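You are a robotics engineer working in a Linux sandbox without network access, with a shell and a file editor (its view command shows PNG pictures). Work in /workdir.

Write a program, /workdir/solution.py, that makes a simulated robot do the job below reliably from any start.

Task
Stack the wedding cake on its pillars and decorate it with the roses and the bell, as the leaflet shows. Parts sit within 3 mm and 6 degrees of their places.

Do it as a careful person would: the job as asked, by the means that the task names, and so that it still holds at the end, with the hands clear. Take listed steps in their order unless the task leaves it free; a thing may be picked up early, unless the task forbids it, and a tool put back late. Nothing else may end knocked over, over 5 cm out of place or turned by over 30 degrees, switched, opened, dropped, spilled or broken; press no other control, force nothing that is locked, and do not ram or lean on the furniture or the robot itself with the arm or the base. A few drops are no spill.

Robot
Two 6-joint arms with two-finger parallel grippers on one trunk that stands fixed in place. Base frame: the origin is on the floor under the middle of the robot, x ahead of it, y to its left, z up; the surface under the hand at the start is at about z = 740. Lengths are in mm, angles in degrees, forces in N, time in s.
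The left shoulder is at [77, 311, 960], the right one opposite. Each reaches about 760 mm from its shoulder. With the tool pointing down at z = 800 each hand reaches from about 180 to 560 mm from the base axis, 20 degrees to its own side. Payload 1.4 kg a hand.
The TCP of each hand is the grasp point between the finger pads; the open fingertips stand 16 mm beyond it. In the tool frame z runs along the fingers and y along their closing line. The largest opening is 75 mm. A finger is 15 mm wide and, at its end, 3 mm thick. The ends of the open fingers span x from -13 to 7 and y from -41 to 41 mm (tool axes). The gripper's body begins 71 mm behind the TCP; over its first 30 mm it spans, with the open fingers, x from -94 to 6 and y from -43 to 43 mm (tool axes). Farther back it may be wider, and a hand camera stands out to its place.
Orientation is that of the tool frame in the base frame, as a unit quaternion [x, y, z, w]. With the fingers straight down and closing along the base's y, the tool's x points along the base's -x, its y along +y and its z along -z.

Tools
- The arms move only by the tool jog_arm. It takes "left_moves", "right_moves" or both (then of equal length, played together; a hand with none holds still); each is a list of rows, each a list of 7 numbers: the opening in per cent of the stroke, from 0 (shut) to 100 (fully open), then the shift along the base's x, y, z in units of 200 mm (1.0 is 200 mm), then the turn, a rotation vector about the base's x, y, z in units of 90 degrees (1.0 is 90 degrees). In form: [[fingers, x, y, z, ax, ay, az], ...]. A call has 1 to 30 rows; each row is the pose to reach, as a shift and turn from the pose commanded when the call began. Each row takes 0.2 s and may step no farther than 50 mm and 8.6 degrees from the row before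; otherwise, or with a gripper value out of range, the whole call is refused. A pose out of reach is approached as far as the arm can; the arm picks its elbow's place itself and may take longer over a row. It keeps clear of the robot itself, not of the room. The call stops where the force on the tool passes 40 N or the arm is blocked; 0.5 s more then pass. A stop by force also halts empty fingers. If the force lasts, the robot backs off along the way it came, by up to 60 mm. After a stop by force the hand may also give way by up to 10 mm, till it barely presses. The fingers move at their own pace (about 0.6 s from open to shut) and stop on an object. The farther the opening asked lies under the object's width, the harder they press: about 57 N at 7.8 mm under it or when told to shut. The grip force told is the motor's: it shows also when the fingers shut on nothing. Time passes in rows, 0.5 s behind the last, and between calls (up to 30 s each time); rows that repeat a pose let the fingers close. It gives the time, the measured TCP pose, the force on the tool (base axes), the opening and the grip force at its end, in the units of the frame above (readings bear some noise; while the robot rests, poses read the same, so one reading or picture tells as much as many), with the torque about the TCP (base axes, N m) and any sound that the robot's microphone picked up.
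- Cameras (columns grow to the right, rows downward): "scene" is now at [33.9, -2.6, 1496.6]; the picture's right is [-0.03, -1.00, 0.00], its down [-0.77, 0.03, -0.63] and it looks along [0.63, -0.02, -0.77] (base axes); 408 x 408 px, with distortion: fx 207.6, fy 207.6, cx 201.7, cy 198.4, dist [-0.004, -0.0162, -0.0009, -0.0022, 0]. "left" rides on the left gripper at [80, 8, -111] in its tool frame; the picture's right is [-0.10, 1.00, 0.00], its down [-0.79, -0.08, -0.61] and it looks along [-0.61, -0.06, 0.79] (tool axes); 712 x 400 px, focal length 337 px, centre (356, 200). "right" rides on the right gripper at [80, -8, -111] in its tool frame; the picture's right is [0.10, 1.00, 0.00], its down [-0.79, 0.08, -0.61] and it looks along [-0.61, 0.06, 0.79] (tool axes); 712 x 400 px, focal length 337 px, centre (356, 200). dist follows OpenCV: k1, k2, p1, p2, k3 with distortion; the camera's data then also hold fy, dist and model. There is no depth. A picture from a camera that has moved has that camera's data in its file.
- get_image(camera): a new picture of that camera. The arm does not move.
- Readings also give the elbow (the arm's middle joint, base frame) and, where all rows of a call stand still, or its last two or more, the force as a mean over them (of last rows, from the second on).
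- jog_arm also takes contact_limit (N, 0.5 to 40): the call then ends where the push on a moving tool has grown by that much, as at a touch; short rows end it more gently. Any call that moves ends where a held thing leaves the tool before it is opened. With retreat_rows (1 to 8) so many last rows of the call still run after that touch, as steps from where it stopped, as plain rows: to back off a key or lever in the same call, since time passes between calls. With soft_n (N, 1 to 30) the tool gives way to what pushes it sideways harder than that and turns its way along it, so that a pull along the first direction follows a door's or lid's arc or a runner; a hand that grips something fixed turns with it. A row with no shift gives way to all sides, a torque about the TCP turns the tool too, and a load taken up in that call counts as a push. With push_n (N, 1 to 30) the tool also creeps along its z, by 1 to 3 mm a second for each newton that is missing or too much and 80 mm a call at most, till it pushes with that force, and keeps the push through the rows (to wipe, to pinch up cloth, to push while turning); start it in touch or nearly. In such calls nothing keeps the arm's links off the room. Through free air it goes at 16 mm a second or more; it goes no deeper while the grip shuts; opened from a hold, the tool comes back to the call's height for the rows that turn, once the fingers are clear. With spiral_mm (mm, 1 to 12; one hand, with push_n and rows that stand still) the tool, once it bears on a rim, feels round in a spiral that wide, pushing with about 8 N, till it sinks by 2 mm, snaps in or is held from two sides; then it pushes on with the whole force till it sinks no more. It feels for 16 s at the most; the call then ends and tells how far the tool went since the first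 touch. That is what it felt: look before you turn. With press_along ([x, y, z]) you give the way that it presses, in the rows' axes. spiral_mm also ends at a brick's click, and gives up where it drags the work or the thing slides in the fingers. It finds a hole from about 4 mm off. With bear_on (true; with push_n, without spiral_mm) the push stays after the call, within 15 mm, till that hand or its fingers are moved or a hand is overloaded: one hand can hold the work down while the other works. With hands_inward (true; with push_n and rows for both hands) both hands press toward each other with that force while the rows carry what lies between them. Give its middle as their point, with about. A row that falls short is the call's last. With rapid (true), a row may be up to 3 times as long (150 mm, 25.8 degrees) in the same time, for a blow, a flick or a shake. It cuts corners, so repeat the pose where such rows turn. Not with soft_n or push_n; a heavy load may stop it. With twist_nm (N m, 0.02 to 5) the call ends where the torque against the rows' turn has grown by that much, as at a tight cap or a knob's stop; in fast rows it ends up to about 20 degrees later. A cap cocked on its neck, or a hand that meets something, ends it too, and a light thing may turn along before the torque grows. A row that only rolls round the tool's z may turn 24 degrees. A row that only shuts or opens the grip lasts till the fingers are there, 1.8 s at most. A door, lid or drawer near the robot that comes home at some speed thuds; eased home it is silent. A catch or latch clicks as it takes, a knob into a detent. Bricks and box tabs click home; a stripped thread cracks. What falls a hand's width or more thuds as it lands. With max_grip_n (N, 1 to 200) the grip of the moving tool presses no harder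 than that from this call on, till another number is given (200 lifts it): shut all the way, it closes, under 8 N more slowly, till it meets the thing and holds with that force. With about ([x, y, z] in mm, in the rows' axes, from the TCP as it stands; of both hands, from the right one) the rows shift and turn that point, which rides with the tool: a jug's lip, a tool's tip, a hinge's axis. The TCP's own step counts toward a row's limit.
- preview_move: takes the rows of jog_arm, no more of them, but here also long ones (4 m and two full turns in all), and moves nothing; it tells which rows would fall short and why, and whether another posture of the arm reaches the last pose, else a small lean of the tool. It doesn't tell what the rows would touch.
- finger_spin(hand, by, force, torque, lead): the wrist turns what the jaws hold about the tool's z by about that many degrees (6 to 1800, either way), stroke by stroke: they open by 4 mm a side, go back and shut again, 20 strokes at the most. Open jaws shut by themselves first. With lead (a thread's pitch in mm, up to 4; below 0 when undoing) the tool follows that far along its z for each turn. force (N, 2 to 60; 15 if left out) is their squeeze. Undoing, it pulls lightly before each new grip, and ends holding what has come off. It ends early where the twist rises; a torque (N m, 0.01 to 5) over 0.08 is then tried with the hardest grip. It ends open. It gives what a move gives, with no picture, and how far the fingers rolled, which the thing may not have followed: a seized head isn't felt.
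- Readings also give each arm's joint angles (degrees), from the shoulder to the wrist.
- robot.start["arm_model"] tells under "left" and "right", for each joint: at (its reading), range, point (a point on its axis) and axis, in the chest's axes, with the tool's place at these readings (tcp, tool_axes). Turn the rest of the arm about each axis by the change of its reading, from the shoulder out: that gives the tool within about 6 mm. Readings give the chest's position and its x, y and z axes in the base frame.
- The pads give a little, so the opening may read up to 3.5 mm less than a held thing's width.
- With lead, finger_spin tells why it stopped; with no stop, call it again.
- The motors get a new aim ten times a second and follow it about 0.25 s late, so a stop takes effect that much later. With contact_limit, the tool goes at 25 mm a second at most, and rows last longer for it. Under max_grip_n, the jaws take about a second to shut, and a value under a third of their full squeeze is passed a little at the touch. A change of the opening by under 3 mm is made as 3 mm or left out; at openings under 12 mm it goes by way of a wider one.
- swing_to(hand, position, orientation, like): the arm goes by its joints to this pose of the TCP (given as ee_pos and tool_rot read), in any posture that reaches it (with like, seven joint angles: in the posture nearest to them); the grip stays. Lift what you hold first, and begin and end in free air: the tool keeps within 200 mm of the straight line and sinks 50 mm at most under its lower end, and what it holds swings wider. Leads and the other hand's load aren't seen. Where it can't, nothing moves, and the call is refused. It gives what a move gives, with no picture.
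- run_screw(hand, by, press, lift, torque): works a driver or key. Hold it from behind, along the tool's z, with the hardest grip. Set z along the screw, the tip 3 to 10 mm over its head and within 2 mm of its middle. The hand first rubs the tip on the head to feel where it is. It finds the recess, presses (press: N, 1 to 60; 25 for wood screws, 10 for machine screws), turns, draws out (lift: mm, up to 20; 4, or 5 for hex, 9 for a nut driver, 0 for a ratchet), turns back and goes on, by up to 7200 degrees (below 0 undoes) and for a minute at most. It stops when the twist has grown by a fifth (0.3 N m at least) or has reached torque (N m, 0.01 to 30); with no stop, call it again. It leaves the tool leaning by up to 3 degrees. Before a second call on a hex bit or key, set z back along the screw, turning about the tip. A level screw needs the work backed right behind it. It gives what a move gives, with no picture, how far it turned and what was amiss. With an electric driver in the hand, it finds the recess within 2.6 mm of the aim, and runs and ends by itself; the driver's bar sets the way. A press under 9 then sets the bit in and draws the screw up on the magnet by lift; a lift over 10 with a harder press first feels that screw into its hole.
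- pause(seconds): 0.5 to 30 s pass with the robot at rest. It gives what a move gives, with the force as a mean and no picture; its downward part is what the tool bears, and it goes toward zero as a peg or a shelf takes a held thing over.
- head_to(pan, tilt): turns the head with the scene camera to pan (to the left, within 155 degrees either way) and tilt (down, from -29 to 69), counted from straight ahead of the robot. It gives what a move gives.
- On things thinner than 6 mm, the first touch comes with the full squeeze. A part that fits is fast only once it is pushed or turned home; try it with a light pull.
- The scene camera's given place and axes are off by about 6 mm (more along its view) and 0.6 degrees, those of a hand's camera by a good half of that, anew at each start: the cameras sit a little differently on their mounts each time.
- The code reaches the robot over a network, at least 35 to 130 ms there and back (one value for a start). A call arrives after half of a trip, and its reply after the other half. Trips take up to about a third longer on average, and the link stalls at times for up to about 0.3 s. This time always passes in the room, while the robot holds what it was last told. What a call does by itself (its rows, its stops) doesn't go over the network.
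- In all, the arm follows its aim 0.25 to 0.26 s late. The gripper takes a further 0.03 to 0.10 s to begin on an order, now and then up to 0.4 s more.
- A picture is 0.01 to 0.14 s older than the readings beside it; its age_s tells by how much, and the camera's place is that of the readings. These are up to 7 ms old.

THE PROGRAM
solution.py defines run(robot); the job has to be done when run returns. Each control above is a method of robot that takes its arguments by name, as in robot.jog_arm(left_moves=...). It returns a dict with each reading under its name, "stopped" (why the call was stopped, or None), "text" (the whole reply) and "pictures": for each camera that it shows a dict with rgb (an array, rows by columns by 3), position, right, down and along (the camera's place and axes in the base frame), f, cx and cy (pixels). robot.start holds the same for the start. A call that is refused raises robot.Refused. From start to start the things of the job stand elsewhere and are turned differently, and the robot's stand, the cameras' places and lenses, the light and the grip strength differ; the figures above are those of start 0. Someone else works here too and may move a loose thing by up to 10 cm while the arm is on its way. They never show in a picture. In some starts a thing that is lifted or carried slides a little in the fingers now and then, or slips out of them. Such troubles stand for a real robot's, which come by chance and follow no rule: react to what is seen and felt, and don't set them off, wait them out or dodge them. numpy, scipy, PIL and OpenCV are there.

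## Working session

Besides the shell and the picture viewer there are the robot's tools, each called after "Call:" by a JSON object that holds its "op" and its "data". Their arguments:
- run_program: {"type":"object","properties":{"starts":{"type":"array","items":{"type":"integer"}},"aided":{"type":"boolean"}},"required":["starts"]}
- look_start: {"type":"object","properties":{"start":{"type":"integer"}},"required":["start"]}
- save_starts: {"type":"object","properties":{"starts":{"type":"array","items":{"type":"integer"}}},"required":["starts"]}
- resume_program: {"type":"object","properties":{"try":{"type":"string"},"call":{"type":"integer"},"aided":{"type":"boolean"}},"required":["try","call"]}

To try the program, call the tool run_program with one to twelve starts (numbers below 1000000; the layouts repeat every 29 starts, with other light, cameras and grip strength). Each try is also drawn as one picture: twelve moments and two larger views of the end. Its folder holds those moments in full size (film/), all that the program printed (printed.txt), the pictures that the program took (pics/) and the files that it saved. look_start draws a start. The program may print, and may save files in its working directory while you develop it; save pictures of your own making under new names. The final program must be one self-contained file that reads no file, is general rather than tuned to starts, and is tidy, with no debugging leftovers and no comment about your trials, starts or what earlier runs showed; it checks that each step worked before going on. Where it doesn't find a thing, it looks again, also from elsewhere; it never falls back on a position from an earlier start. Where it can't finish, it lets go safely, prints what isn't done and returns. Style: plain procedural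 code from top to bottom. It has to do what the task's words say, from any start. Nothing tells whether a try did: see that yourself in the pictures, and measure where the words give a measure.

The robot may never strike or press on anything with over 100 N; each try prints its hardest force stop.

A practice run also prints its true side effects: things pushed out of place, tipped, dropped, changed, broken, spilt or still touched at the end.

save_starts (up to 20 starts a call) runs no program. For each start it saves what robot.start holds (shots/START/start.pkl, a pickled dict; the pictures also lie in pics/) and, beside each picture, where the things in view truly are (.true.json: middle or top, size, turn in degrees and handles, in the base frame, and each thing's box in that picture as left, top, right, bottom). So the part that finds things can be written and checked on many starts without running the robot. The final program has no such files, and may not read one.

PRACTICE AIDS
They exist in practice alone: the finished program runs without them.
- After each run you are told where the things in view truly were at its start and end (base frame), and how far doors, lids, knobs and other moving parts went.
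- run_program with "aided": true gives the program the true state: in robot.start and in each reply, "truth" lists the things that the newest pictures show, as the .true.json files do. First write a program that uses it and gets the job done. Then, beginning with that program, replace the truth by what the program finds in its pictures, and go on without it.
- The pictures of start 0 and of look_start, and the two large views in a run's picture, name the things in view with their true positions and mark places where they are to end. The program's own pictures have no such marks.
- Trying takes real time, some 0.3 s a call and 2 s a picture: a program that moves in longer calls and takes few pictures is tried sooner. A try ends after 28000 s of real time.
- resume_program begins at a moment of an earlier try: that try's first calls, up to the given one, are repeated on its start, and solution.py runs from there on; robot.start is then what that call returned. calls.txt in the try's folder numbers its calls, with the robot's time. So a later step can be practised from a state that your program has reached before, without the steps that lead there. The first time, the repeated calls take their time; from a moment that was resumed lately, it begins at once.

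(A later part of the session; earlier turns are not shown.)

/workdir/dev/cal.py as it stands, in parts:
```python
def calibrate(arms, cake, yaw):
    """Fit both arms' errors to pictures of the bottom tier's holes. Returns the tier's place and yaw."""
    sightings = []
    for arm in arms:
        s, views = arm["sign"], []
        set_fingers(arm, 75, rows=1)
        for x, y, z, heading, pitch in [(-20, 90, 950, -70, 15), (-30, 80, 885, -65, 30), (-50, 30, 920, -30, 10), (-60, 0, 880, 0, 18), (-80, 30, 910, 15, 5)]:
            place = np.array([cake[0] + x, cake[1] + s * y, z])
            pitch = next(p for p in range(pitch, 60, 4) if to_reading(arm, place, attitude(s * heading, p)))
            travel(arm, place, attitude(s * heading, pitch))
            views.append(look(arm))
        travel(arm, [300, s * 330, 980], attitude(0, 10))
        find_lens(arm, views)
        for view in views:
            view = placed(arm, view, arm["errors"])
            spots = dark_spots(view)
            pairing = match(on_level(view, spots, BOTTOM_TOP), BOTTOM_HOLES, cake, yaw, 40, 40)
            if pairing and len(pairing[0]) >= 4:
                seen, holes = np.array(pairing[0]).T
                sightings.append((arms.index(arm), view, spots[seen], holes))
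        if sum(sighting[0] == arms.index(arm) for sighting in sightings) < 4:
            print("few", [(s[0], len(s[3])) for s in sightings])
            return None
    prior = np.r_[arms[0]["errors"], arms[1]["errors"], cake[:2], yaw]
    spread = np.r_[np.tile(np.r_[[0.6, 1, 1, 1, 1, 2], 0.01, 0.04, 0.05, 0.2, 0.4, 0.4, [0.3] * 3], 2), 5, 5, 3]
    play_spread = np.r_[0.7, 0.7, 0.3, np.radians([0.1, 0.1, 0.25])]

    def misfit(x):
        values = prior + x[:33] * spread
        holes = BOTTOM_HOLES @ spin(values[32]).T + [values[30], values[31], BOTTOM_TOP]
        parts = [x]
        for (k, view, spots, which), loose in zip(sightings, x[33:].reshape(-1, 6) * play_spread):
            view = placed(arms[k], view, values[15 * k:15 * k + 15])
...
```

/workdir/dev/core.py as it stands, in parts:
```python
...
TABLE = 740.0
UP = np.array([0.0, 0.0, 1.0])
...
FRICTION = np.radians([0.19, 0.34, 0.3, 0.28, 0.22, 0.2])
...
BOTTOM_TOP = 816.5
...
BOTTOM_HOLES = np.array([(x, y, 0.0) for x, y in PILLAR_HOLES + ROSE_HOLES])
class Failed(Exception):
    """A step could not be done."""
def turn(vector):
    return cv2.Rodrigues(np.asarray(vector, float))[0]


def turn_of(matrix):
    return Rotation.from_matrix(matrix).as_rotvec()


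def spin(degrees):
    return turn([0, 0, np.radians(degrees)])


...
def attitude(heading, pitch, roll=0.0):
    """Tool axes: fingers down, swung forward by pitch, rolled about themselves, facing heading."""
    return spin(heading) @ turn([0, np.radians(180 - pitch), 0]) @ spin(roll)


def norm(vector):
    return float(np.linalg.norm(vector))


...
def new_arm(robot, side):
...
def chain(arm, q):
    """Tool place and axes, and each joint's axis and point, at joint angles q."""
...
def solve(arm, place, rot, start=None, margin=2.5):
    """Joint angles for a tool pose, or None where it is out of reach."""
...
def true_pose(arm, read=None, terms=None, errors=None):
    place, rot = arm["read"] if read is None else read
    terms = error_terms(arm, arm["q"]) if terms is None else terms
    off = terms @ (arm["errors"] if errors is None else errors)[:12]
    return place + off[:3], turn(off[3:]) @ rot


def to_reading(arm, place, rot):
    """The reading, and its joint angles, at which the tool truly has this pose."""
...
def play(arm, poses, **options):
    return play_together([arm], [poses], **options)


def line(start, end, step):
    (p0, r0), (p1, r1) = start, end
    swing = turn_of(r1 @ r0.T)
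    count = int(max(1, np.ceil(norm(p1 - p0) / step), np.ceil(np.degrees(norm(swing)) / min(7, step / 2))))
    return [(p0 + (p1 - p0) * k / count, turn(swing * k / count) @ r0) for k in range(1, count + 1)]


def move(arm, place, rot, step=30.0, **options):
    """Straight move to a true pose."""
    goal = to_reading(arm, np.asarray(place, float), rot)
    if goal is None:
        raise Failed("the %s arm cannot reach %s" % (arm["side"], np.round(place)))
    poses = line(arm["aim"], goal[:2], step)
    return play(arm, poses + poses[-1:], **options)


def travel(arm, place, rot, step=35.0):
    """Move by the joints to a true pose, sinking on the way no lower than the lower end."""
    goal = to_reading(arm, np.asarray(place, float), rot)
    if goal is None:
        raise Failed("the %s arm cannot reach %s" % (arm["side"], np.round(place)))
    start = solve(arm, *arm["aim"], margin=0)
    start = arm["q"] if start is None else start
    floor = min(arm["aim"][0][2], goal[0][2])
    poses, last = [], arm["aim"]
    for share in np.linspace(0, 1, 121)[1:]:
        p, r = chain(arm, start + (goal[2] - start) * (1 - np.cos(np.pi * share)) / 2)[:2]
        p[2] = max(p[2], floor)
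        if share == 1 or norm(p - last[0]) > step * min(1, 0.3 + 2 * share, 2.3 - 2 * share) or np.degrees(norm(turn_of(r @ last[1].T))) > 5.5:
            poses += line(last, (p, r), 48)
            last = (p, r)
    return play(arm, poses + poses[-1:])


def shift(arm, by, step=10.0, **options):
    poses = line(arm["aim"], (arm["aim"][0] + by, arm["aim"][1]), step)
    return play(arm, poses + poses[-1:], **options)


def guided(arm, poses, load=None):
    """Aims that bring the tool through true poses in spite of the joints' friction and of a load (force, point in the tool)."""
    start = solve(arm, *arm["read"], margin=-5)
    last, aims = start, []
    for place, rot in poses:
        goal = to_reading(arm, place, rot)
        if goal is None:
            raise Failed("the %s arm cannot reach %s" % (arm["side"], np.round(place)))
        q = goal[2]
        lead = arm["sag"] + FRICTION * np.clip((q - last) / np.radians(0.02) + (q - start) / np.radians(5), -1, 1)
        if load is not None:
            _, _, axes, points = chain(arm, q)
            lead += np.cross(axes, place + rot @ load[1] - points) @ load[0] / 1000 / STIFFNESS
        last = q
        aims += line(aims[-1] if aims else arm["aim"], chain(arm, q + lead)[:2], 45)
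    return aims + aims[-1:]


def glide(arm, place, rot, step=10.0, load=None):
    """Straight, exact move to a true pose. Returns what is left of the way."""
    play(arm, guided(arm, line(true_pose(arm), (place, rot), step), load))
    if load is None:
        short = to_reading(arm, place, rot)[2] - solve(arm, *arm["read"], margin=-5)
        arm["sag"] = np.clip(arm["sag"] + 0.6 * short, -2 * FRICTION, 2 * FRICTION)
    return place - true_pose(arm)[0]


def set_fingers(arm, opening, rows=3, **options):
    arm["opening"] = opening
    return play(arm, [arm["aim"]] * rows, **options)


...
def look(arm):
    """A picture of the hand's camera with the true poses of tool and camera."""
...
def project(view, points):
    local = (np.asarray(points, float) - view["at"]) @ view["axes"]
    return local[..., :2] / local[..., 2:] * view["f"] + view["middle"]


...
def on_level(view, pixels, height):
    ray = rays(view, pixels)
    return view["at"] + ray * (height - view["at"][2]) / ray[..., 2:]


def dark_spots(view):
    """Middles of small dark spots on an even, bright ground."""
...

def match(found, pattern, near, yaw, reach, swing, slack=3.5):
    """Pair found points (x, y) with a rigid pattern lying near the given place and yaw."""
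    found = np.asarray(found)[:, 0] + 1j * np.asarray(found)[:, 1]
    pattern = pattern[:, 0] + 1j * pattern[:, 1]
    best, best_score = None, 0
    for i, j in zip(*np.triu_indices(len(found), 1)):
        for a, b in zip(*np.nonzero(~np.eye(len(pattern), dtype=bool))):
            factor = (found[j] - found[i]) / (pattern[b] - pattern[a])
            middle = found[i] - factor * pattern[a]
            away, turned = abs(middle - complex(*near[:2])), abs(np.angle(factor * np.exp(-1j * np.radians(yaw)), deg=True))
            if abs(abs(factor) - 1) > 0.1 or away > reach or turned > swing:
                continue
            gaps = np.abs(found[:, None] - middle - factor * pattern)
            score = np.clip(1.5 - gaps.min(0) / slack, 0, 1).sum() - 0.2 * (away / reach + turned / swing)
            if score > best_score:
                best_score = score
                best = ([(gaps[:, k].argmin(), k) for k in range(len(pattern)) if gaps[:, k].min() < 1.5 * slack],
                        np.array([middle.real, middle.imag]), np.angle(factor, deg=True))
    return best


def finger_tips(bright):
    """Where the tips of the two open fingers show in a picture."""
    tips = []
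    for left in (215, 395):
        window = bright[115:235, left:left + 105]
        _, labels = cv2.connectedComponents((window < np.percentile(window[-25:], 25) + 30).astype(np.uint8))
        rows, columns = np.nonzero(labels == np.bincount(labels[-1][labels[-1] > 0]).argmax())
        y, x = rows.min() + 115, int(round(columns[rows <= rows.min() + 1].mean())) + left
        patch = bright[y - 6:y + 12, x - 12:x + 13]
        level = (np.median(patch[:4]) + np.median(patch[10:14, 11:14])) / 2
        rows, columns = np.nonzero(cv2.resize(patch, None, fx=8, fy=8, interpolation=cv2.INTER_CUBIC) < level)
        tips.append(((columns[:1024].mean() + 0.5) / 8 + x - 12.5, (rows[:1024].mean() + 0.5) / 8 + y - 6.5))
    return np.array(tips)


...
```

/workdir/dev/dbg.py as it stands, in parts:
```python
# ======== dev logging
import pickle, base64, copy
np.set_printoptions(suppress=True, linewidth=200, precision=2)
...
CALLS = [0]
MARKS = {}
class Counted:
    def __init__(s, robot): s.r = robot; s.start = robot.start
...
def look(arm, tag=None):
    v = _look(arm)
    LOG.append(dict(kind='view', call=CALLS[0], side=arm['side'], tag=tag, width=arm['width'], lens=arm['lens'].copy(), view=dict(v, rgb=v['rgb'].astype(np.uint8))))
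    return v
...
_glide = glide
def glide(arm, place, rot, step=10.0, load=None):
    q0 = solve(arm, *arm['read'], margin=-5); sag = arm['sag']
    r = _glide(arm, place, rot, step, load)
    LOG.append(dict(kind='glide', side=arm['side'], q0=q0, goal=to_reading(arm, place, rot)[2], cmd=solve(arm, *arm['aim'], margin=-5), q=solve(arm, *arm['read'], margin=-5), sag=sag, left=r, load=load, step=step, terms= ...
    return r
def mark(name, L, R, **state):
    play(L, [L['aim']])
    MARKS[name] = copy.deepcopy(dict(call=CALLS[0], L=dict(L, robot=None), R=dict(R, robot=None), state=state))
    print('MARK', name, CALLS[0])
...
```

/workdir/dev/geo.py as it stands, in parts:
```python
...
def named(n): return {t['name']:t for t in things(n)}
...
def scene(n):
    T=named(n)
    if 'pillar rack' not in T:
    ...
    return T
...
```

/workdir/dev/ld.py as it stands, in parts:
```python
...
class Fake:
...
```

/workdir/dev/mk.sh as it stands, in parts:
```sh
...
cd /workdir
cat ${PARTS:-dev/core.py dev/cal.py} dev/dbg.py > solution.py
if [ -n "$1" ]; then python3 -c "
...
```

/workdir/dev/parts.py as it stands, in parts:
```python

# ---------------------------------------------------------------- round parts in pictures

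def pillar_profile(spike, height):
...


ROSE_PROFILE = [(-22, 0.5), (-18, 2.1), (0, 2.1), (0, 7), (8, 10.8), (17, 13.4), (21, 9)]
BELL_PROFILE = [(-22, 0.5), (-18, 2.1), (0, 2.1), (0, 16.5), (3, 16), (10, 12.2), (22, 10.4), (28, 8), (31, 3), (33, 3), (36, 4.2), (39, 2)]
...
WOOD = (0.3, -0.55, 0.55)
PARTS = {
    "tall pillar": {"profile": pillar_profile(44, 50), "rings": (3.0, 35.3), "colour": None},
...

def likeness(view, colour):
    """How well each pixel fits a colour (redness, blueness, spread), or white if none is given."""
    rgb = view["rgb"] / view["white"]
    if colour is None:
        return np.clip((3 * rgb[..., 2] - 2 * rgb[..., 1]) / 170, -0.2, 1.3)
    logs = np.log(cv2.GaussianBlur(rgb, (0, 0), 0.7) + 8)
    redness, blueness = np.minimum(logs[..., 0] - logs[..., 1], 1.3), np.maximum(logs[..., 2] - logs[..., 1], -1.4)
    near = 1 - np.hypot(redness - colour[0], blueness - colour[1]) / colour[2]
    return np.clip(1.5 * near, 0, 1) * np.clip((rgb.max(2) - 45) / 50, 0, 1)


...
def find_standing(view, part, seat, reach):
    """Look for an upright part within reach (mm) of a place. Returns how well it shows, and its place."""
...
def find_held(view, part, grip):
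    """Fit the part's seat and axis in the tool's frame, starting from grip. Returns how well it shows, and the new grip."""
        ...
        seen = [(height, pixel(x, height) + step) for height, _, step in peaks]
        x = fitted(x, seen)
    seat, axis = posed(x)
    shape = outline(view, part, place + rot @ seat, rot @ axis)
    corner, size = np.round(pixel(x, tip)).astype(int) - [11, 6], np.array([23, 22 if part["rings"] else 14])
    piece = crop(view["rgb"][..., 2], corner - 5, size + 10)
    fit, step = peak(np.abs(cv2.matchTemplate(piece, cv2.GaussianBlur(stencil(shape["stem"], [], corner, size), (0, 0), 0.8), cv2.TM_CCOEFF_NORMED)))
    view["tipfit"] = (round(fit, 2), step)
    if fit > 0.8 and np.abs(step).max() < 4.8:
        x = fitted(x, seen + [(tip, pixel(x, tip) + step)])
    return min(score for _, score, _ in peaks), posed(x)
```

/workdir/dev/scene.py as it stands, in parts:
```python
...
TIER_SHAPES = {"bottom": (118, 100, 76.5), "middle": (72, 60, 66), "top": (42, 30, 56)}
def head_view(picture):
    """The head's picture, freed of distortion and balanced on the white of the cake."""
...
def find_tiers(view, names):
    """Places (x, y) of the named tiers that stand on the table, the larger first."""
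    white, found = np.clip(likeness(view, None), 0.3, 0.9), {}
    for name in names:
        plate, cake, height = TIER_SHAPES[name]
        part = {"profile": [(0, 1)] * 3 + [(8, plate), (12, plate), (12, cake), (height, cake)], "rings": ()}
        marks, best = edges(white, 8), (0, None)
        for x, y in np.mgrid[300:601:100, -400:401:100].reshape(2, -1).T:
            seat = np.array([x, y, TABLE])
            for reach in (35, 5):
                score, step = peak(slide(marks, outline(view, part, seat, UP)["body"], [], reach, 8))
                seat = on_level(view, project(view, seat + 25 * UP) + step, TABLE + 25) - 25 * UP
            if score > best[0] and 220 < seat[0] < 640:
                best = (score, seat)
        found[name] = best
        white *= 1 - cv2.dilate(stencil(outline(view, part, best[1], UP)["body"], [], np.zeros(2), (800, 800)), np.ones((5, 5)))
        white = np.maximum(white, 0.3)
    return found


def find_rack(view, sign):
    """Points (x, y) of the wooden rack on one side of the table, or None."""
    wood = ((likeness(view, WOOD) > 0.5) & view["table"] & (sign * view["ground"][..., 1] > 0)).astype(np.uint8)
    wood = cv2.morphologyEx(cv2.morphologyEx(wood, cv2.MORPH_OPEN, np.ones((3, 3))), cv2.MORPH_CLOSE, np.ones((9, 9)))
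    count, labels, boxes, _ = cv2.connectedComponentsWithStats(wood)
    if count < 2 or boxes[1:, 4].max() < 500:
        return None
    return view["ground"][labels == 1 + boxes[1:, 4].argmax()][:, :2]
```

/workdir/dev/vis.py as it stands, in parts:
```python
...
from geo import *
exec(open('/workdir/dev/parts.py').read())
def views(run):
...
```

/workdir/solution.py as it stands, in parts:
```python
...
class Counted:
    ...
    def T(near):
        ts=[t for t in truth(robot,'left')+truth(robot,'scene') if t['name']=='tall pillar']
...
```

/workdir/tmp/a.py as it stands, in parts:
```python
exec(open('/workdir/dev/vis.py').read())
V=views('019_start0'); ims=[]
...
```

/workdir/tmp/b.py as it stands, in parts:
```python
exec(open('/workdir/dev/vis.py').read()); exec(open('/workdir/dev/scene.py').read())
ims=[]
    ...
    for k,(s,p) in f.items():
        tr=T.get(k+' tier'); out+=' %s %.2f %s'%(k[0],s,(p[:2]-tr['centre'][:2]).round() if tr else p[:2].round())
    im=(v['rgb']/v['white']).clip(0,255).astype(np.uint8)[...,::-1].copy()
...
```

View /workdir/tmp/m.png

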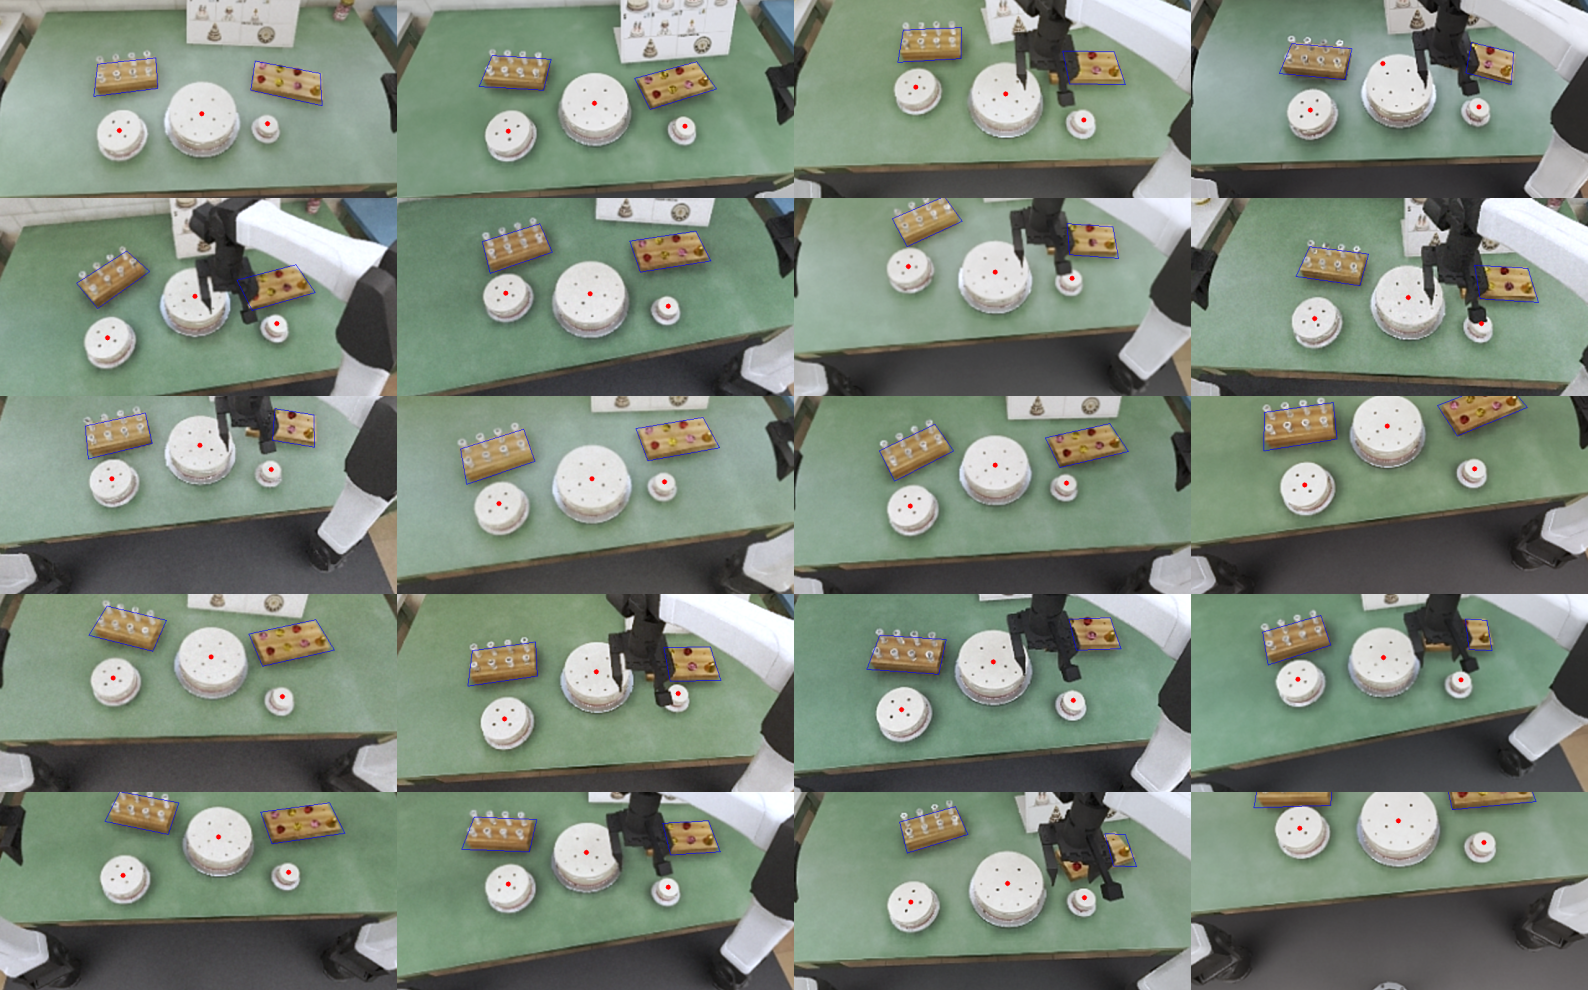

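```bash
cd /workdir; python3 - <<'E'
s=open('dev/scene.py').read()
s=s.replace('''    white, found = np.clip(likeness(view, None), 0.3, 0.9), {}
''','''    pale = (view["rgb"] / view["white"]).min(2)
    ground = np.median(pale[view["table"]])
    white, found = np.clip((pale - ground) / (205 - ground), 0, 1), {}
''').replace("        white = np.maximum(white, 0.3)\n","")
s=s.replace('''        found[name] = best
''','''        if best[0] < 0.3:
            continue
        found[name] = best[1][:2]
''')
open('dev/scene.py','w').write(s)

s=open('dev/parts.py').read()
s=s.replace('if fit > 0.8 and','if fit > 0.87 and')
a=s.index('PARTS = {'); b=s.index('def likeness')
s=s[:a]+'''PILLAR = {"colour": None, "rack": 790, "width": 18.5, "pad": 0, "force": 20}
ROSE = {"profile": ROSE_PROFILE, "rings": (), "rack": 770, "width": 27, "hold": 17, "pad": 3, "force": 12}
PARTS = {
    "tall pillar": dict(PILLAR, profile=pillar_profile(44, 50), rings=(3.0, 35.3), hold=41),
    "short pillar": dict(PILLAR, profile=pillar_profile(33, 30), rings=(3.0, 15.3), hold=22),
    "red rose": dict(ROSE, colour=(1.3, 0, 0.9)),
    "pink rose": dict(ROSE, colour=(0.55, 0.2, 0.5)),
    "yellow rose": dict(ROSE, colour=(0.1, -1.4, 0.8)),
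    "bell": dict(ROSE, profile=BELL_PROFILE, colour=(0.3, -1.4, 0.8), width=23, hold=19, pad=10, force=20),
}


'''+s[b:]
open('dev/parts.py','w').write(s)

s=open('dev/core.py').read()
# single-pair hypotheses in match
a=s.index('def match('); b=s.index('def finger_tips')
s=s[:a]+'''def match(found, pattern, near, yaw, reach, swing, slack=3.5):
    """Pair found points (x, y) with a rigid pattern lying near the given place and yaw. Returns the pairs' indices."""
    found, pattern = found[:, 0] + 1j * found[:, 1], pattern[:, 0] + 1j * pattern[:, 1]
    expected = np.exp(1j * np.radians(yaw))
    guesses = [(i, a, expected) for i in range(len(found)) for a in range(len(pattern))]
    guesses += [(i, a, (found[j] - found[i]) / (pattern[b] - pattern[a])) for i, a, _ in guesses
                for j in range(i) for b in range(len(pattern)) if b != a]
    best, best_score = np.zeros((2, 0), int), 0
    for i, a, factor in guesses:
        middle = found[i] - factor * pattern[a]
        away, turned = abs(middle - complex(*near[:2])), abs(np.angle(factor / expected, deg=True))
        if abs(abs(factor) - 1) > 0.1 or away > reach or turned > swing:
            continue
        gaps = np.abs(found[:, None] - middle - factor * pattern)
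        score = np.clip(1.5 - gaps.min(0) / slack, 0, 1).sum() - 0.2 * (away / reach + turned / swing)
        if score > best_score:
            paired = np.nonzero(gaps.min(0) < 1.5 * slack)[0]
            best, best_score = np.array([gaps.argmin(0)[paired], paired]), score
    return best


'''+s[b:]
a=s.index('def travel('); b=s.index('def shift(')
s=s[:a]+'''def travel(arm, place, rot, step=40.0):
    """Move by the joints to a true pose, keeping to the height of the higher end for most of the way."""
    goal = to_reading(arm, np.asarray(place, float), rot)
    if goal is None:
        raise Failed("the %s arm cannot reach %s" % (arm["side"], np.round(place)))
    start = solve(arm, *arm["read"], margin=-5)
    ends = arm["read"][0][2], goal[0][2]
    poses, last = [], arm["aim"]
    for share in np.linspace(0, 1, 81)[1:]:
        q = start + (goal[2] - start) * share
        p, r = chain(arm, q)[:2]
        height = min(ends) + abs(ends[1] - ends[0]) * min(1, 3 * (share if ends[0] < ends[1] else 1 - share))
        lift = next((lift for lift in np.arange(height - p[2], 0, -8) if solve(arm, p + lift * UP, r, q) is not None), 0)
        p = p + lift * UP
        if share == 1 or norm(p - last[0]) > step * min(1, 0.3 + 3 * share, 3.3 - 3 * share) or np.degrees(norm(turn_of(r @ last[1].T))) > 5.5:
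            poses += line(last, (p, r), 48)
            last = (p, r)
    return play(arm, poses + poses[-1:])


'''+s[b:]
a=s.index('def shift('); b=s.index('def guided(')
s=s[:a]+s[b:]
a=s.index('def move('); b=s.index('def travel(')
s=s[:a]+s[b:]
a=s.index('def glide('); b=s.index('def set_fingers(')
s=s[:a]+'''def glide(arm, *stops, step=12.0, load=None):
    """Straight, exact moves through true poses. Returns what is left of the way."""
    poses = [true_pose(arm)]
    for stop in stops:
        poses += line(poses[-1], stop, step)
    stopped = play(arm, guided(arm, poses[1:], load))
    if load is None and not stopped:
        short = to_reading(arm, *stops[-1])[2] - solve(arm, *arm["read"], margin=-5)
        arm["sag"] = np.clip(arm["sag"] + 0.6 * short, -2 * FRICTION, 2 * FRICTION)
    return stops[-1][0] - true_pose(arm)[0]


'''+s[b:]
open('dev/core.py','w').write(s)

s=open('dev/dbg.py').read()
s=s.replace("def glide(arm, place, rot, step=10.0, load=None):","def glide(arm, *stops, step=12.0, load=None):\n    place, rot = stops[-1]").replace("_glide(arm, place, rot, step, load)","_glide(arm, *stops, step=step, load=load)")
s=s.replace("view=dict(v, rgb=v['rgb'].astype(np.uint8))","view=dict(v, rgb=v['rgb'].astype(np.uint8)), note=NOTE[0]").replace("MARKS = {}","MARKS = {}\nNOTE = ['']")
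s=s.replace("tag=tag,","tag=tag or sys._getframe(1).f_code.co_name,").replace("import pickle,","import sys, pickle,")
open('dev/dbg.py','w').write(s)

s=open('dev/cal.py').read()
s=s.replace('''            pairing = match(on_level(view, spots, BOTTOM_TOP), BOTTOM_HOLES, cake, yaw, 40, 40)
            if pairing and len(pairing[0]) >= 4:
                seen, holes = np.array(pairing[0]).T
''','''            seen, holes = match(on_level(view, spots, BOTTOM_TOP), BOTTOM_HOLES, cake, yaw, 45, 60)
            if len(seen) >= 4:
''')
s=s.replace('''        if sum(sighting[0]''','''                around = cv2.blur(view["rgb"], (5, 5))[tuple(np.clip(spots[seen] + [18, 0], 0, [711, 399]).astype(int).T[::-1])]
                whites += list(around / around[:, 1:2])
        if sum(sighting[0]''')
s=s.replace('s, views = arm["sign"], []','s, views, whites = arm["sign"], [], []')
s=s.replace('''            return None
    prior''','''            return None
        arm["white"] = np.median(whites, axis=0).astype(np.float32)
    prior''')
s=s.replace("0.3] * 3], 2), 5, 5, 3]","0.3] * 3], 2), 15, 15, 30]")
open('dev/cal.py','w').write(s)
E
cat > dev/peg.py <<'E'


# ---------------------------------------------------------------- keeping clear

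def hand_points(arm, opening):
    """Balls (x, y, z, radius) in the tool's frame that stand for fingers, gripper and camera."""
    balls = [(x, side * (opening / 2 + thick), z, 0) for z in (15, 5, -5, -20, -35, -52) for side in (1, -1)
             for x in np.linspace(-4.6 - 0.7 * (15.6 - z), 5.6, 4) for thick in (0, 3 + 0.32 * (15.6 - z))]
    balls += [(x, y, z, 0) for x in (-94, -70, -44, -20, 6) for y in (-43, -20, 0, 20, 43) for z in (-71, -101)]
    balls += [(x, y, -72, 0) for x in (-55, -25, 6) for y in (-63, 63)]
    balls += [(-44, 0, z, 35) for z in (-110, -140, -170)] + [(88, 8 * arm["sign"], -120, 24), (45, 0, -130, 10)]
    return np.array(balls, float)


def gap(balls, posts):
    """The least distance from balls (x, y, z, radius) to upright posts (x, y, radius, top)."""
    posts = np.array(posts, float)[:, None]
    beside = np.hypot(balls[:, 0] - posts[..., 0], balls[:, 1] - posts[..., 1]) - posts[..., 2]
    above = balls[:, 2] - posts[..., 3]
    return (np.hypot(np.maximum(beside, 0), np.maximum(above, 0)) + np.minimum(np.maximum(beside, above), 0) - balls[:, 3]).min()


def room(arm, place, rot, opening, posts):
    """How far hand and forearm keep from the posts and the robot's shoulders at a pose, or None if it is out of reach."""
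    s = arm["sign"]
    goal = next(filter(None, (to_reading(dict(arm, q=np.radians(q)), place, rot) for q in ([0, 45, 100, 20, 90, 0], [-30 * s, 45, 120, 20, 60, -90 * s]))), None)
    if goal is None:
        return None
    _, _, axes, points = chain(arm, goal[2])
    hand = hand_points(arm, opening)
    balls = np.vstack([np.c_[place + hand[:, :3] @ rot.T, hand[:, 3]], np.r_[points[4] + 15 * axes[4], 42],
                       np.c_[np.linspace(points[3], points[2], 6), [40] * 6]])
    shoulders = np.hypot(np.maximum(balls[:, 0] - 165, 0), np.maximum(np.abs(balls[:, 2] - 827) - 29, 0)) - balls[:, 3]
    return min(gap(balls, posts), shoulders.min())


def bearing(arm, place):
    return np.degrees(np.arctan2(*(place[:2] - arm["points"][0][:2])[::-1]))


def best_attitude(arm, target, height, pad, pitch, opening, posts, reaches):
    """Of the ways to hold the pads at a height over a target, the one with most room. Returns that room and the tool's axes.

    The target has to stay in the camera's sight, and the hand has to reach each (back, up) of reaches from there.
    """
    best = (-np.inf, None)
    for offset in (0, 15, -15, 30, -30, 45, -45, 60, -60):
        heading = bearing(arm, target) + offset
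        rot = attitude(heading, pitch)
        place = target + height * UP - pad * rot[:, 2]
        free = room(arm, place, rot, opening, posts)
        if free is None or any(room(arm, place + spin(heading) @ [-back, 0, up], rot, opening, posts) is None for back, up in reaches):
            continue
        sight = np.c_[np.linspace(target, place + rot @ arm["lens"], 20)[3:], np.zeros(17)]
        free = min(free, gap(sight, posts), 8) - abs(offset) / 30
        if free > best[0]:
            best = (free, rot)
        if best[0] >= 8 - abs(offset) / 30:
            break
    return best


def hole_of(tier, k):
    return tier["top"] + spin(tier["yaw"]) @ tier["holes"][k]


def posts_of(world):
    """Everything that stands on the table, as upright posts (x, y, radius, top)."""
    posts = []
    for name, tier in world["tiers"].items():
        plate, cake, height = TIER_SHAPES[name]
        x, y, top = tier["top"]
        posts += [(x, y, cake, top), (x, y, plate, top - height + (7 if name == "bottom" else 16))]
        posts += [(*hole_of(tier, k)[:2], PARTS[part]["width"] / 2 + 1, top + PARTS[part]["profile"][-1][0]) for k, part in tier["filled"].items()]
    for part, seat in world["stock"]["left"] + world["stock"]["right"]:
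        posts += [(*seat[:2], 35, seat[2]), (*seat[:2], PARTS[part]["width"] / 2 + 1, seat[2] + PARTS[part]["profile"][-1][0])]
    return posts


# ---------------------------------------------------------------- planting pillars, roses and the bell

def find_holes(view, tier, reach, swing=8):
    """Fit a tier's place and yaw to the empty holes that a picture shows. Returns those holes' numbers."""
    empty = np.array([k for k in range(len(tier["holes"])) if k not in tier["filled"]], int)
    spots = dark_spots(view)
    seen, which = match(on_level(view, spots, tier["top"][2]), tier["holes"][empty], tier["top"], tier["yaw"], reach, swing)

    def misfit(x):
        holes = tier["holes"][empty[which]] @ spin(tier["yaw"] + x[3]).T + tier["top"] + x[:3]
        return np.r_[(project(view, holes) - spots[seen]).ravel() / 0.4, x / [reach, reach, 1.5, swing / 8]]

    if len(seen) >= (1 if reach < 25 else 3):
        x = least_squares(misfit, np.zeros(4)).x
        tier["top"], tier["yaw"] = tier["top"] + x[:3], tier["yaw"] + x[3]
        return list(empty[which])
    return []


def park(arm):
    travel(arm, [290, arm["sign"] * 380, 1010], attitude(0, 10))


def take_stock(arm, world, names):
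    """Look over the rack on the arm's side and list the parts that stand in it."""
    park(arm)
    rack = find_rack(head_view(arm["robot"].get_image(camera="scene")["pictures"]["scene"]), arm["sign"])
    if rack is None:
        raise Failed("the rack on the %s is not to be seen" % arm["side"])
    level = PARTS[names[0]]["rack"]
    (x, y), sides, angle = cv2.minAreaRect(rack.astype(np.float32))
    middle = np.array([x, y, level])
    heading = bearing(arm, middle)
    for pitch in range(20, 56, 5):
        rot = attitude(heading, pitch)
        place = middle - rot @ (arm["lens"] + arm["mount_axes"] @ [0, -85, 270])
        place[2] = max(place[2], level + 95)
        if (room(arm, place, rot, 75, posts_of(world)) or 0) > 15:
            break
    arm["opening"] = 75
    travel(arm, place, rot)
    view, found = look(arm), []
    along = spin(angle if sides[0] > sides[1] else angle + 90)
    for name in names:
        for offset in np.mgrid[-105:106:30, -45:46:30, :1].reshape(3, -1).T:
            found.append((*find_standing(view, PARTS[name], middle + along @ offset, 16), name))
    stock = []
    for score, seat, name in sorted(found, key=lambda item: -item[0]):
        centre = project(view, seat + UP * PARTS[name]["profile"][-1][0] / 2)
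        if score > 0.25 and all(norm(seat - other) > 30 and norm(centre - at) > 22 for _, other, at, _ in stock):
            stock.append((name, seat, centre, score))
    print("stock", [(n[:5], s[:2].round().tolist(), round(c, 2)) for n, s, _, c in stock])
    world["stock"][arm["side"]] = [item[:2] for item in stock]


def plan_planting(arm, world, name, seat, tier, k):
    """The height at which to grip a part, and the tool's axes for taking and for planting it."""
    part, posts, best = PARTS[name], posts_of(world), (-np.inf,)
    stem, top = -part["profile"][0][0], part["profile"][-1][0]
    others = [post for post in posts if norm(post[:2] - seat[:2]) > 1]
    for pitch in range(24, 58, 3):
        rot = attitude(0, pitch)
        camera = {"at": rot @ (arm["lens"] - part["pad"] * UP), "axes": rot @ arm["mount_axes"], "f": 337, "middle": np.array([356, 200])}
        hold = next((hold for hold in range(part["hold"], 18, -2) if project(camera, -(hold + stem) * UP)[1] > 26), min(part["hold"], 19))
        taking = best_attitude(arm, seat, hold, part["pad"], pitch, part["width"] + 22, others, [(-6, stem + 16), (40, stem + top + 14)])
        planting = best_attitude(arm, hole_of(tier, k), hold, part["pad"], pitch, part["width"] + 10, posts, [(-8, stem + 20), (15, stem + hover_height(tier))])
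        free = min(taking[0], planting[0])
        if free > best[0] + 0.5:
            best = (free, hold, taking[1], planting[1])
        if free > 5:
            break
    if best[0] < 0:
        raise Failed("there is no way to bring the %s to its place" % name)
    print("plan", name, k, "room %.1f hold %d pitch %d" % (best[0], best[1], np.degrees(np.arccos(-best[2][2, 2])).round()))
    return best[1:]


def hover_height(tier):
    return 14 + max([PARTS[name]["profile"][-1][0] for name in tier["filled"].values()] + [20])


def holding(arm, part):
    return abs(arm["width"] - part["width"]) < 6


def take(arm, part, seat, hold, rot):
    """Draw a part out of its rack. Returns its seat and axis in the tool's frame, or None."""
    stem, top = -part["profile"][0][0], part["profile"][-1][0]
    back = -np.cross(rot[:, 1], UP)

    def pose(offset):
        return seat + hold * UP - part["pad"] * rot[:, 2] + offset, rot

    above = (top - hold + 30) * UP
    arm["opening"] = part["width"] + 22
    travel(arm, *pose(above + 25 * UP + 45 * back))
    for offset, reach in ((above + 35 * back, 18), (above - 12 * UP + 8 * back, 8)):
        glide(arm, pose(offset), step=20)
        score, seat = find_standing(look(arm), part, seat, reach)
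        print("  stand %.2f" % score, seat)
        if score < 0.22:
            glide(arm, pose(above + 25 * UP + 45 * back), step=20)
            return None
    glide(arm, pose(above - 16 * UP), pose(0))
    set_fingers(arm, 0, rows=7, max_grip_n=part["force"])
    place, axes = true_pose(arm)
    grip = (axes.T @ (seat - place) * [1, 0, 1], axes.T @ UP)
    if not holding(arm, part):
        set_fingers(arm, part["width"] + 22)
        glide(arm, pose(above), pose(above + 25 * UP + 45 * back), step=20)
        return None
    glide(arm, (place + (stem + 12) * UP, axes), (place + (stem + top + 12) * UP + 42 * back, axes))
    print("  took", arm["width"], grip[0])
    return grip


def plant(arm, part, grip, tier, k, rot):
    """Bring the held part's tip into a hole, lower it and let go. Returns whether it went in."""
    stem, top = -part["profile"][0][0], part["profile"][-1][0]
    side, free = arm["sign"] * rot[:, 1], (np.zeros(3), np.zeros(3))

    def pose(offset):
        axes = turn(np.cross(rot @ grip[1], UP)) @ rot
        return hole_of(tier, k) + offset - axes @ (grip[0] - stem * grip[1]), axes

    ray = rot @ (grip[0] - stem * grip[1] - arm["lens"])
    ray /= norm(ray)
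    high = hover_height(tier)
    hover = ray / ray[2] * high + 20 * side
    travel(arm, *pose(hover))
    for attempt in range(4):
        for stops, reach in (([hover], 20), ([(high * UP - 16 * ray * [1, 1, 0]), 13 * side - 16 * ray], 8)):
            if attempt or reach < 20:
                glide(arm, *map(pose, stops), step=15)
            view = look(arm)
            score, grip = find_held(view, part, grip)
            seen = find_holes(view, tier, reach)
            print("  held %.2f" % score, grip[0], grip[1] * 57.3, view["tipfit"], "holes", len(seen), k in seen, hole_of(tier, k))
            if not holding(arm, part) or score < 0.12 or not seen:
                return False
        for _ in range(3):
            left = glide(arm, pose(-7 * ray), step=6)
            if norm(left - ray * (left @ ray)) < 0.7:
                break
        probe = glide(arm, pose(6 * ray), step=2.5, load=free)
        drift = ((6 - 1) * ray - probe) * [1, 1, 0]
        entry = glide(arm, pose(drift - 15 * UP), step=4, load=free)
        print("  start", left, "tries", _ + 1, "probe", probe, "entry", entry)
        if entry[2] > -6:
            rest = glide(arm, pose(drift - entry * [1, 1, 0] - (stem - 1) * UP), step=6, load=free)
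            print("  rest", rest)
            glide(arm, true_pose(arm), load=free)
            set_fingers(arm, part["width"] + 10, rows=4)
            place, axes = true_pose(arm)
            lift = max(high, top + 14) + 16 - (place[2] - tier["top"][2])
            glide(arm, (place + lift * UP, axes), (place + (lift + 10) * UP + 20 * ray / ray[2] * [1, 1, 0], axes), step=15)
            return True
        glide(arm, pose(high * UP), load=free)
    return False


def decorate(arm, world, name, tier, k):
    """Take a part from its rack and plant it in a tier's hole."""
    part = PARTS[name]
    for _ in range(3):
        stock = world["stock"][arm["side"]]
        if name not in [item[0] for item in stock]:
            take_stock(arm, world, [other for other in PARTS if PARTS[other]["rack"] == part["rack"]])
            continue
        seat = min((seat for other, seat in stock if other == name), key=lambda seat: norm(seat - arm["points"][0]) * (1 if k > 1 else -1))
        hold, taking, planting = plan_planting(arm, world, name, seat, tier, k)
        grip = take(arm, part, seat, hold, taking)
        world["stock"][arm["side"]] = [item for item in stock if item[1] is not seat and grip]
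        if grip:
            if not plant(arm, part, grip, tier, k, planting):
                raise Failed("the %s did not go in" % name)
            view = look(arm)
            find_holes(view, tier, 8)
            score, seat = find_standing(view, part, hole_of(tier, k), 10)
            print("  check %.2f" % score, seat - hole_of(tier, k))
            tier["filled"][k] = name
            return
    raise Failed("no %s could be taken" % name)
E
cat > dev/main.py <<'E'


# ---------------------------------------------------------------- the job

ROSE_ORDER = ["yellow rose", "pink rose", "red rose", "red rose", "pink rose", "yellow rose"]


def new_tier(name, place, yaw, holes):
    return {"top": np.array([place[0], place[1], TABLE + TIER_SHAPES[name][2]]), "yaw": yaw, "holes": holes, "filled": {}}


def prepare(robot):
    left, right = new_arm(robot, "left"), new_arm(robot, "right")
    robot.head_to(pan=0, tilt=55)
    park(right)
    park(left)
    for _ in range(4):
        places = find_tiers(head_view(robot.get_image(camera="scene")["pictures"]["scene"]), TIER_SHAPES)
        fitted = calibrate([right, left], places["bottom"], 0) if len(places) == 3 else None
        if fitted:
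            break
    else:
        raise Failed("the cake was not found")
    off = fitted[0][:2] - places["bottom"]
    tiers = {"bottom": new_tier("bottom", *fitted, BOTTOM_HOLES), "middle": new_tier("middle", places["middle"] + off, 0, MIDDLE_HOLES),
             "top": new_tier("top", places["top"] + off, 0, np.zeros((1, 3)))}
    return left, right, {"tiers": tiers, "stock": {"left": [], "right": []}}


def far_first(arm, tier, holes):
    return sorted(holes, key=lambda k: -norm(hole_of(tier, k) - arm["points"][0]))
E
sed -i 's/^BOTTOM_HOLES = .*/&\nMIDDLE_HOLES = np.array([(x * 21.2 \/ 32.5, y * 21.2 \/ 32.5, 0.0) for x, y in PILLAR_HOLES])/' dev/core.py
sed -i 's#${PARTS:-dev/core.py dev/cal.py}#${PARTS:-dev/core.py dev/cal.py dev/parts.py dev/scene.py dev/peg.py dev/tier.py dev/main.py}#' dev/mk.sh; touch dev/tier.py
python3 - <<'E'
exec(open('/workdir/dev/vis.py').read()); exec(open('/workdir/dev/scene.py').read().replace("best[1][:2]","best"))
for n in range(20):
    v=head_view(Fake(n).start['pictures']['scene']); T=named(n)
    f=find_tiers(v,['bottom','middle','top']); out=''
    for k,(s,p) in f.items():
        tr=T.get(k+' tier'); out+=' %s %.2f %s'%(k[0],s,(p[:2]-tr['centre'][:2]).round() if tr else p[:2].round())
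    print(n,out)
E
dev/mk.sh <<'E'
def experiment(robot):
    L,R,W=prepare(robot); mark('ready',L,R,W=W); B=W['tiers']['bottom']
    for k in far_first(L,B,range(4)): decorate(L,W,'tall pillar',B,k)
    park(L); mark('pillars',L,R,W=W)
    for k in range(6): decorate(R,W,ROSE_ORDER[k],B,4+k)
    park(R); mark('roses',L,R,W=W)
E
```

```text
0  b 0.55 [3. 2.] m 0.73 [5. 4.] t 0.68 [ 3. -0.]
1  b 0.60 [-9.  7.] m 0.79 [-6.  8.] t 0.75 [-9.  7.]
2  b 0.60 [-6.  3.] m 0.77 [-5. 10.] t 0.86 [-5. -3.]
3  b 0.51 [-1.  9.] m 0.67 [-1. 12.] t 0.68 [-1. 10.]
4  b 0.45 [-12.  -6.] m 0.78 [-8. -8.] t 0.77 [-9. -3.]
5  b 0.59 [-14.  -8.] m 0.68 [-13. -13.] t 0.74 [-10.  -7.]
6  b 0.58 [-3.  3.] m 0.67 [-4.  2.] t 0.62 [-2.  1.]
7  b 0.54 [-5.  9.] m 0.74 [-7. 15.] t 0.58 [-5.  2.]
8  b 0.57 [-3.  5.] m 0.74 [-2.  2.] t 0.68 [1. 6.]
9  b 0.61 [-4. 11.] m 0.76 [-4. 14.] t 0.77 [-2.  9.]
10  b 0.67 [-9. -1.] m 0.76 [-7. -2.] t 0.67 [-9.  0.]
11  b 0.60 [-2.  1.] m 0.80 [-4.  2.] t 0.81 [ 1. -3.]
12  b 0.64 [0. 9.] m 0.78 [ 1. 13.] t 0.79 [1. 6.]
13  b 0.53 [-13.   8.] m 0.79 [-9.  8.] t 0.60 [-11.   9.]
14  b 0.53 [ 1. -1.] m 0.80 [3. 2.] t 0.78 [ 1. -1.]
15  b 0.59 [-1. -1.] m 0.79 [-2. -2.] t 0.76 [ 3. -3.]
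16  b 0.57 [-1. -9.] m 0.81 [-0. -9.] t 0.76 [  1. -11.]
17  b 0.41 [ 1. -7.] m 0.78 [ 3. -7.] t 0.79 [ 4. -5.]
18  b 0.66 [2. 1.] m 0.76 [3. 6.] t 0.77 [ 1. -4.]
19  b 0.63 [9. 0.] m 0.81 [8. 4.] t 0.78 [ 9. -5.]
```

Call:
{"op": "run_program", "data": {"starts": [0]}}

```text
start 0: the program crashed; ended at 248 s after 167 calls; force stops 0; side effects: none; picture: runs/020_start0/film.png
truly, at the start (base frame, mm): bottom tier middle [407.0, -27.0, 778.0], turned -91.0 degrees; middle tier middle [357.0, 212.0, 773.0], turned -93.0 degrees; top tier middle [365.0, -219.0, 768.0], turned -110.0 degrees; bell topper middle [486.0, -406.0, 778.0], turned -105.0 degrees; tall pillar middle [593.0, 307.0, 793.0], turned -83.0 degrees; short pillar middle [539.0, 300.0, 788.0], turned -83.0 degrees; tall pillar middle [599.0, 255.0, 793.0], turned -83.0 degrees; short pillar middle [546.0, 248.0, 788.0], turned -83.0 degrees; tall pillar middle [606.0, 204.0, 793.0], turned -83.0 degrees; short pillar middle [552.0, 197.0, 788.0], turned -83.0 degrees; tall pillar middle [612.0, 152.0, 793.0], turned -83.0 degrees; short pillar middle [559.0, 145.0, 788.0], turned -83.0 degrees; rose pick middle [575.0, -306.0, 770.0], turned -105.0 degrees; rose pick middle [502.0, -348.0, 770.0], turned -105.0 degrees; rose pick middle [533.0, -232.0, 770.0], turned -105.0 degrees; rose pick middle [560.0, -364.0, 770.0], turned -105.0 degrees
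truly, at the end (base frame, mm): bottom tier middle [408.0, -27.0, 778.0], turned -92.0 degrees; middle tier middle [357.0, 212.0, 773.0], turned -93.0 degrees; top tier middle [365.0, -219.0, 768.0], turned -110.0 degrees; bell topper middle [486.0, -406.0, 778.0], turned -105.0 degrees; tall pillar middle [441.0, 5.0, 820.0], turned -107.0 degrees; short pillar middle [539.0, 300.0, 788.0], turned -83.0 degrees; tall pillar middle [440.0, -61.0, 820.0], turned -116.0 degrees; short pillar middle [546.0, 248.0, 788.0], turned -83.0 degrees; tall pillar middle [374.0, -59.0, 820.0], turned -120.0 degrees; short pillar middle [552.0, 197.0, 788.0], turned -83.0 degrees; tall pillar middle [612.0, 152.0, 793.0], turned -83.0 degrees; short pillar middle [559.0, 145.0, 788.0], turned -83.0 degrees; rose pick middle [575.0, -306.0, 770.0], turned -105.0 degrees; rose pick middle [502.0, -348.0, 770.0], turned -105.0 degrees; rose pick middle [533.0, -232.0, 770.0], turned -105.0 degrees; rose pick middle [560.0, -364.0, 770.0], turned -105.0 degrees
  stand 0.32 [598.37 208.59 790.  ]
  stand 0.41 [598.37 208.59 790.  ]
  took 17.4 [14.62 -0.   34.29]
  held 0.17 [12.76 -0.41 36.03] [-23.25   1.23 -52.36] (0.93, array([-0.44, -2.31])) holes 4 True [375.78 -59.29 816.72]
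  held 0.17 [12.23 -0.44 37.54] [-23.92   1.12 -52.06] (0.88, array([-0.56, -2.19])) holes 3 True [376.51 -57.98 816.97]
  start [-0.4  -0.15  0.39] tries 2 probe [-1.69  2.76 -6.64] entry [ -6.78   7.75 -13.56]
  held 0.22 [15.92 -0.84 35.43] [-28.14   1.13 -49.9 ] (0.97, array([-1.69, -2.44])) holes 3 True [377.54 -57.66 817.31]
  held 0.21 [15.7  -0.87 36.27] [-28.66   1.31 -49.6 ] (0.95, array([-1.19, -1.31])) holes 3 True [376.6  -57.66 817.13]
  start [1.77 1.57 0.11] tries 3 probe [-2.25  0.3  -5.06] entry [ -5.6    6.59 -14.22]
  held 0.28 [19.06 -1.25 33.64] [-32.59   1.33 -47.11] (0.96, array([-2.19, -2.69])) holes 3 True [377.37 -57.67 817.52]
  held 0.27 [18.84 -1.17 34.47] [-33.16   1.37 -46.71] (0.95, array([-1.56, -1.44])) holes 3 True [376.63 -57.53 817.01]
  start [-0.12  0.21 -0.41] tries 3 probe [-1.89  1.83 -4.85] entry [ -5.59   5.42 -13.35]
  held 0.26 [21.82 -1.35 31.81] [-36.34   1.56 -44.27] (0.96, array([-2.19, -2.44])) holes 2 False [377.64 -58.02 817.43]
  held 0.26 [21.76 -1.17 32.31] [-36.55   1.44 -44.1 ] (0.95, array([-2.56, -0.56])) holes 2 False [376.49 -57.49 817.45]
  start [-0.1  -0.23 -0.6 ] tries 1 probe [ 1.25  0.49 -1.23] entry [ 0.51 -0.57  0.63]
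  rest [ 0.83  0.73 -0.51]
  check 0.24 [ 0.9  -0.37  0.  ]
stock [('short', [542.0, 253.0], 0.29), ('short', [548.0, 202.0], 0.28), ('short', [537.0, 304.0], 0.28)]
stock [('short', [536.0, 304.0], 0.31), ('short', [549.0, 202.0], 0.28), ('short', [543.0, 253.0], 0.27)]
stock [('short', [536.0, 304.0], 0.29), ('short', [549.0, 202.0], 0.29), ('short', [542.0, 253.0], 0.28)]
Traceback (most recent call last):
  File "solution.py", line 936, in run
    try: experiment(Counted(robot))
         ~~~~~~~~~~^^^^^^^^^^^^^^^^
  File "solution.py", line 940, in experiment
    for k in far_first(L,B,range(4)): decorate(L,W,'tall pillar',B,k)
                                      ~~~~~~~~^^^^^^^^^^^^^^^^^^^^^^^
  File "solution.py", line 835, in decorate
    raise Failed("no %s could be taken" % name)
<run_path>.Failed: no tall pillar could be taken
```

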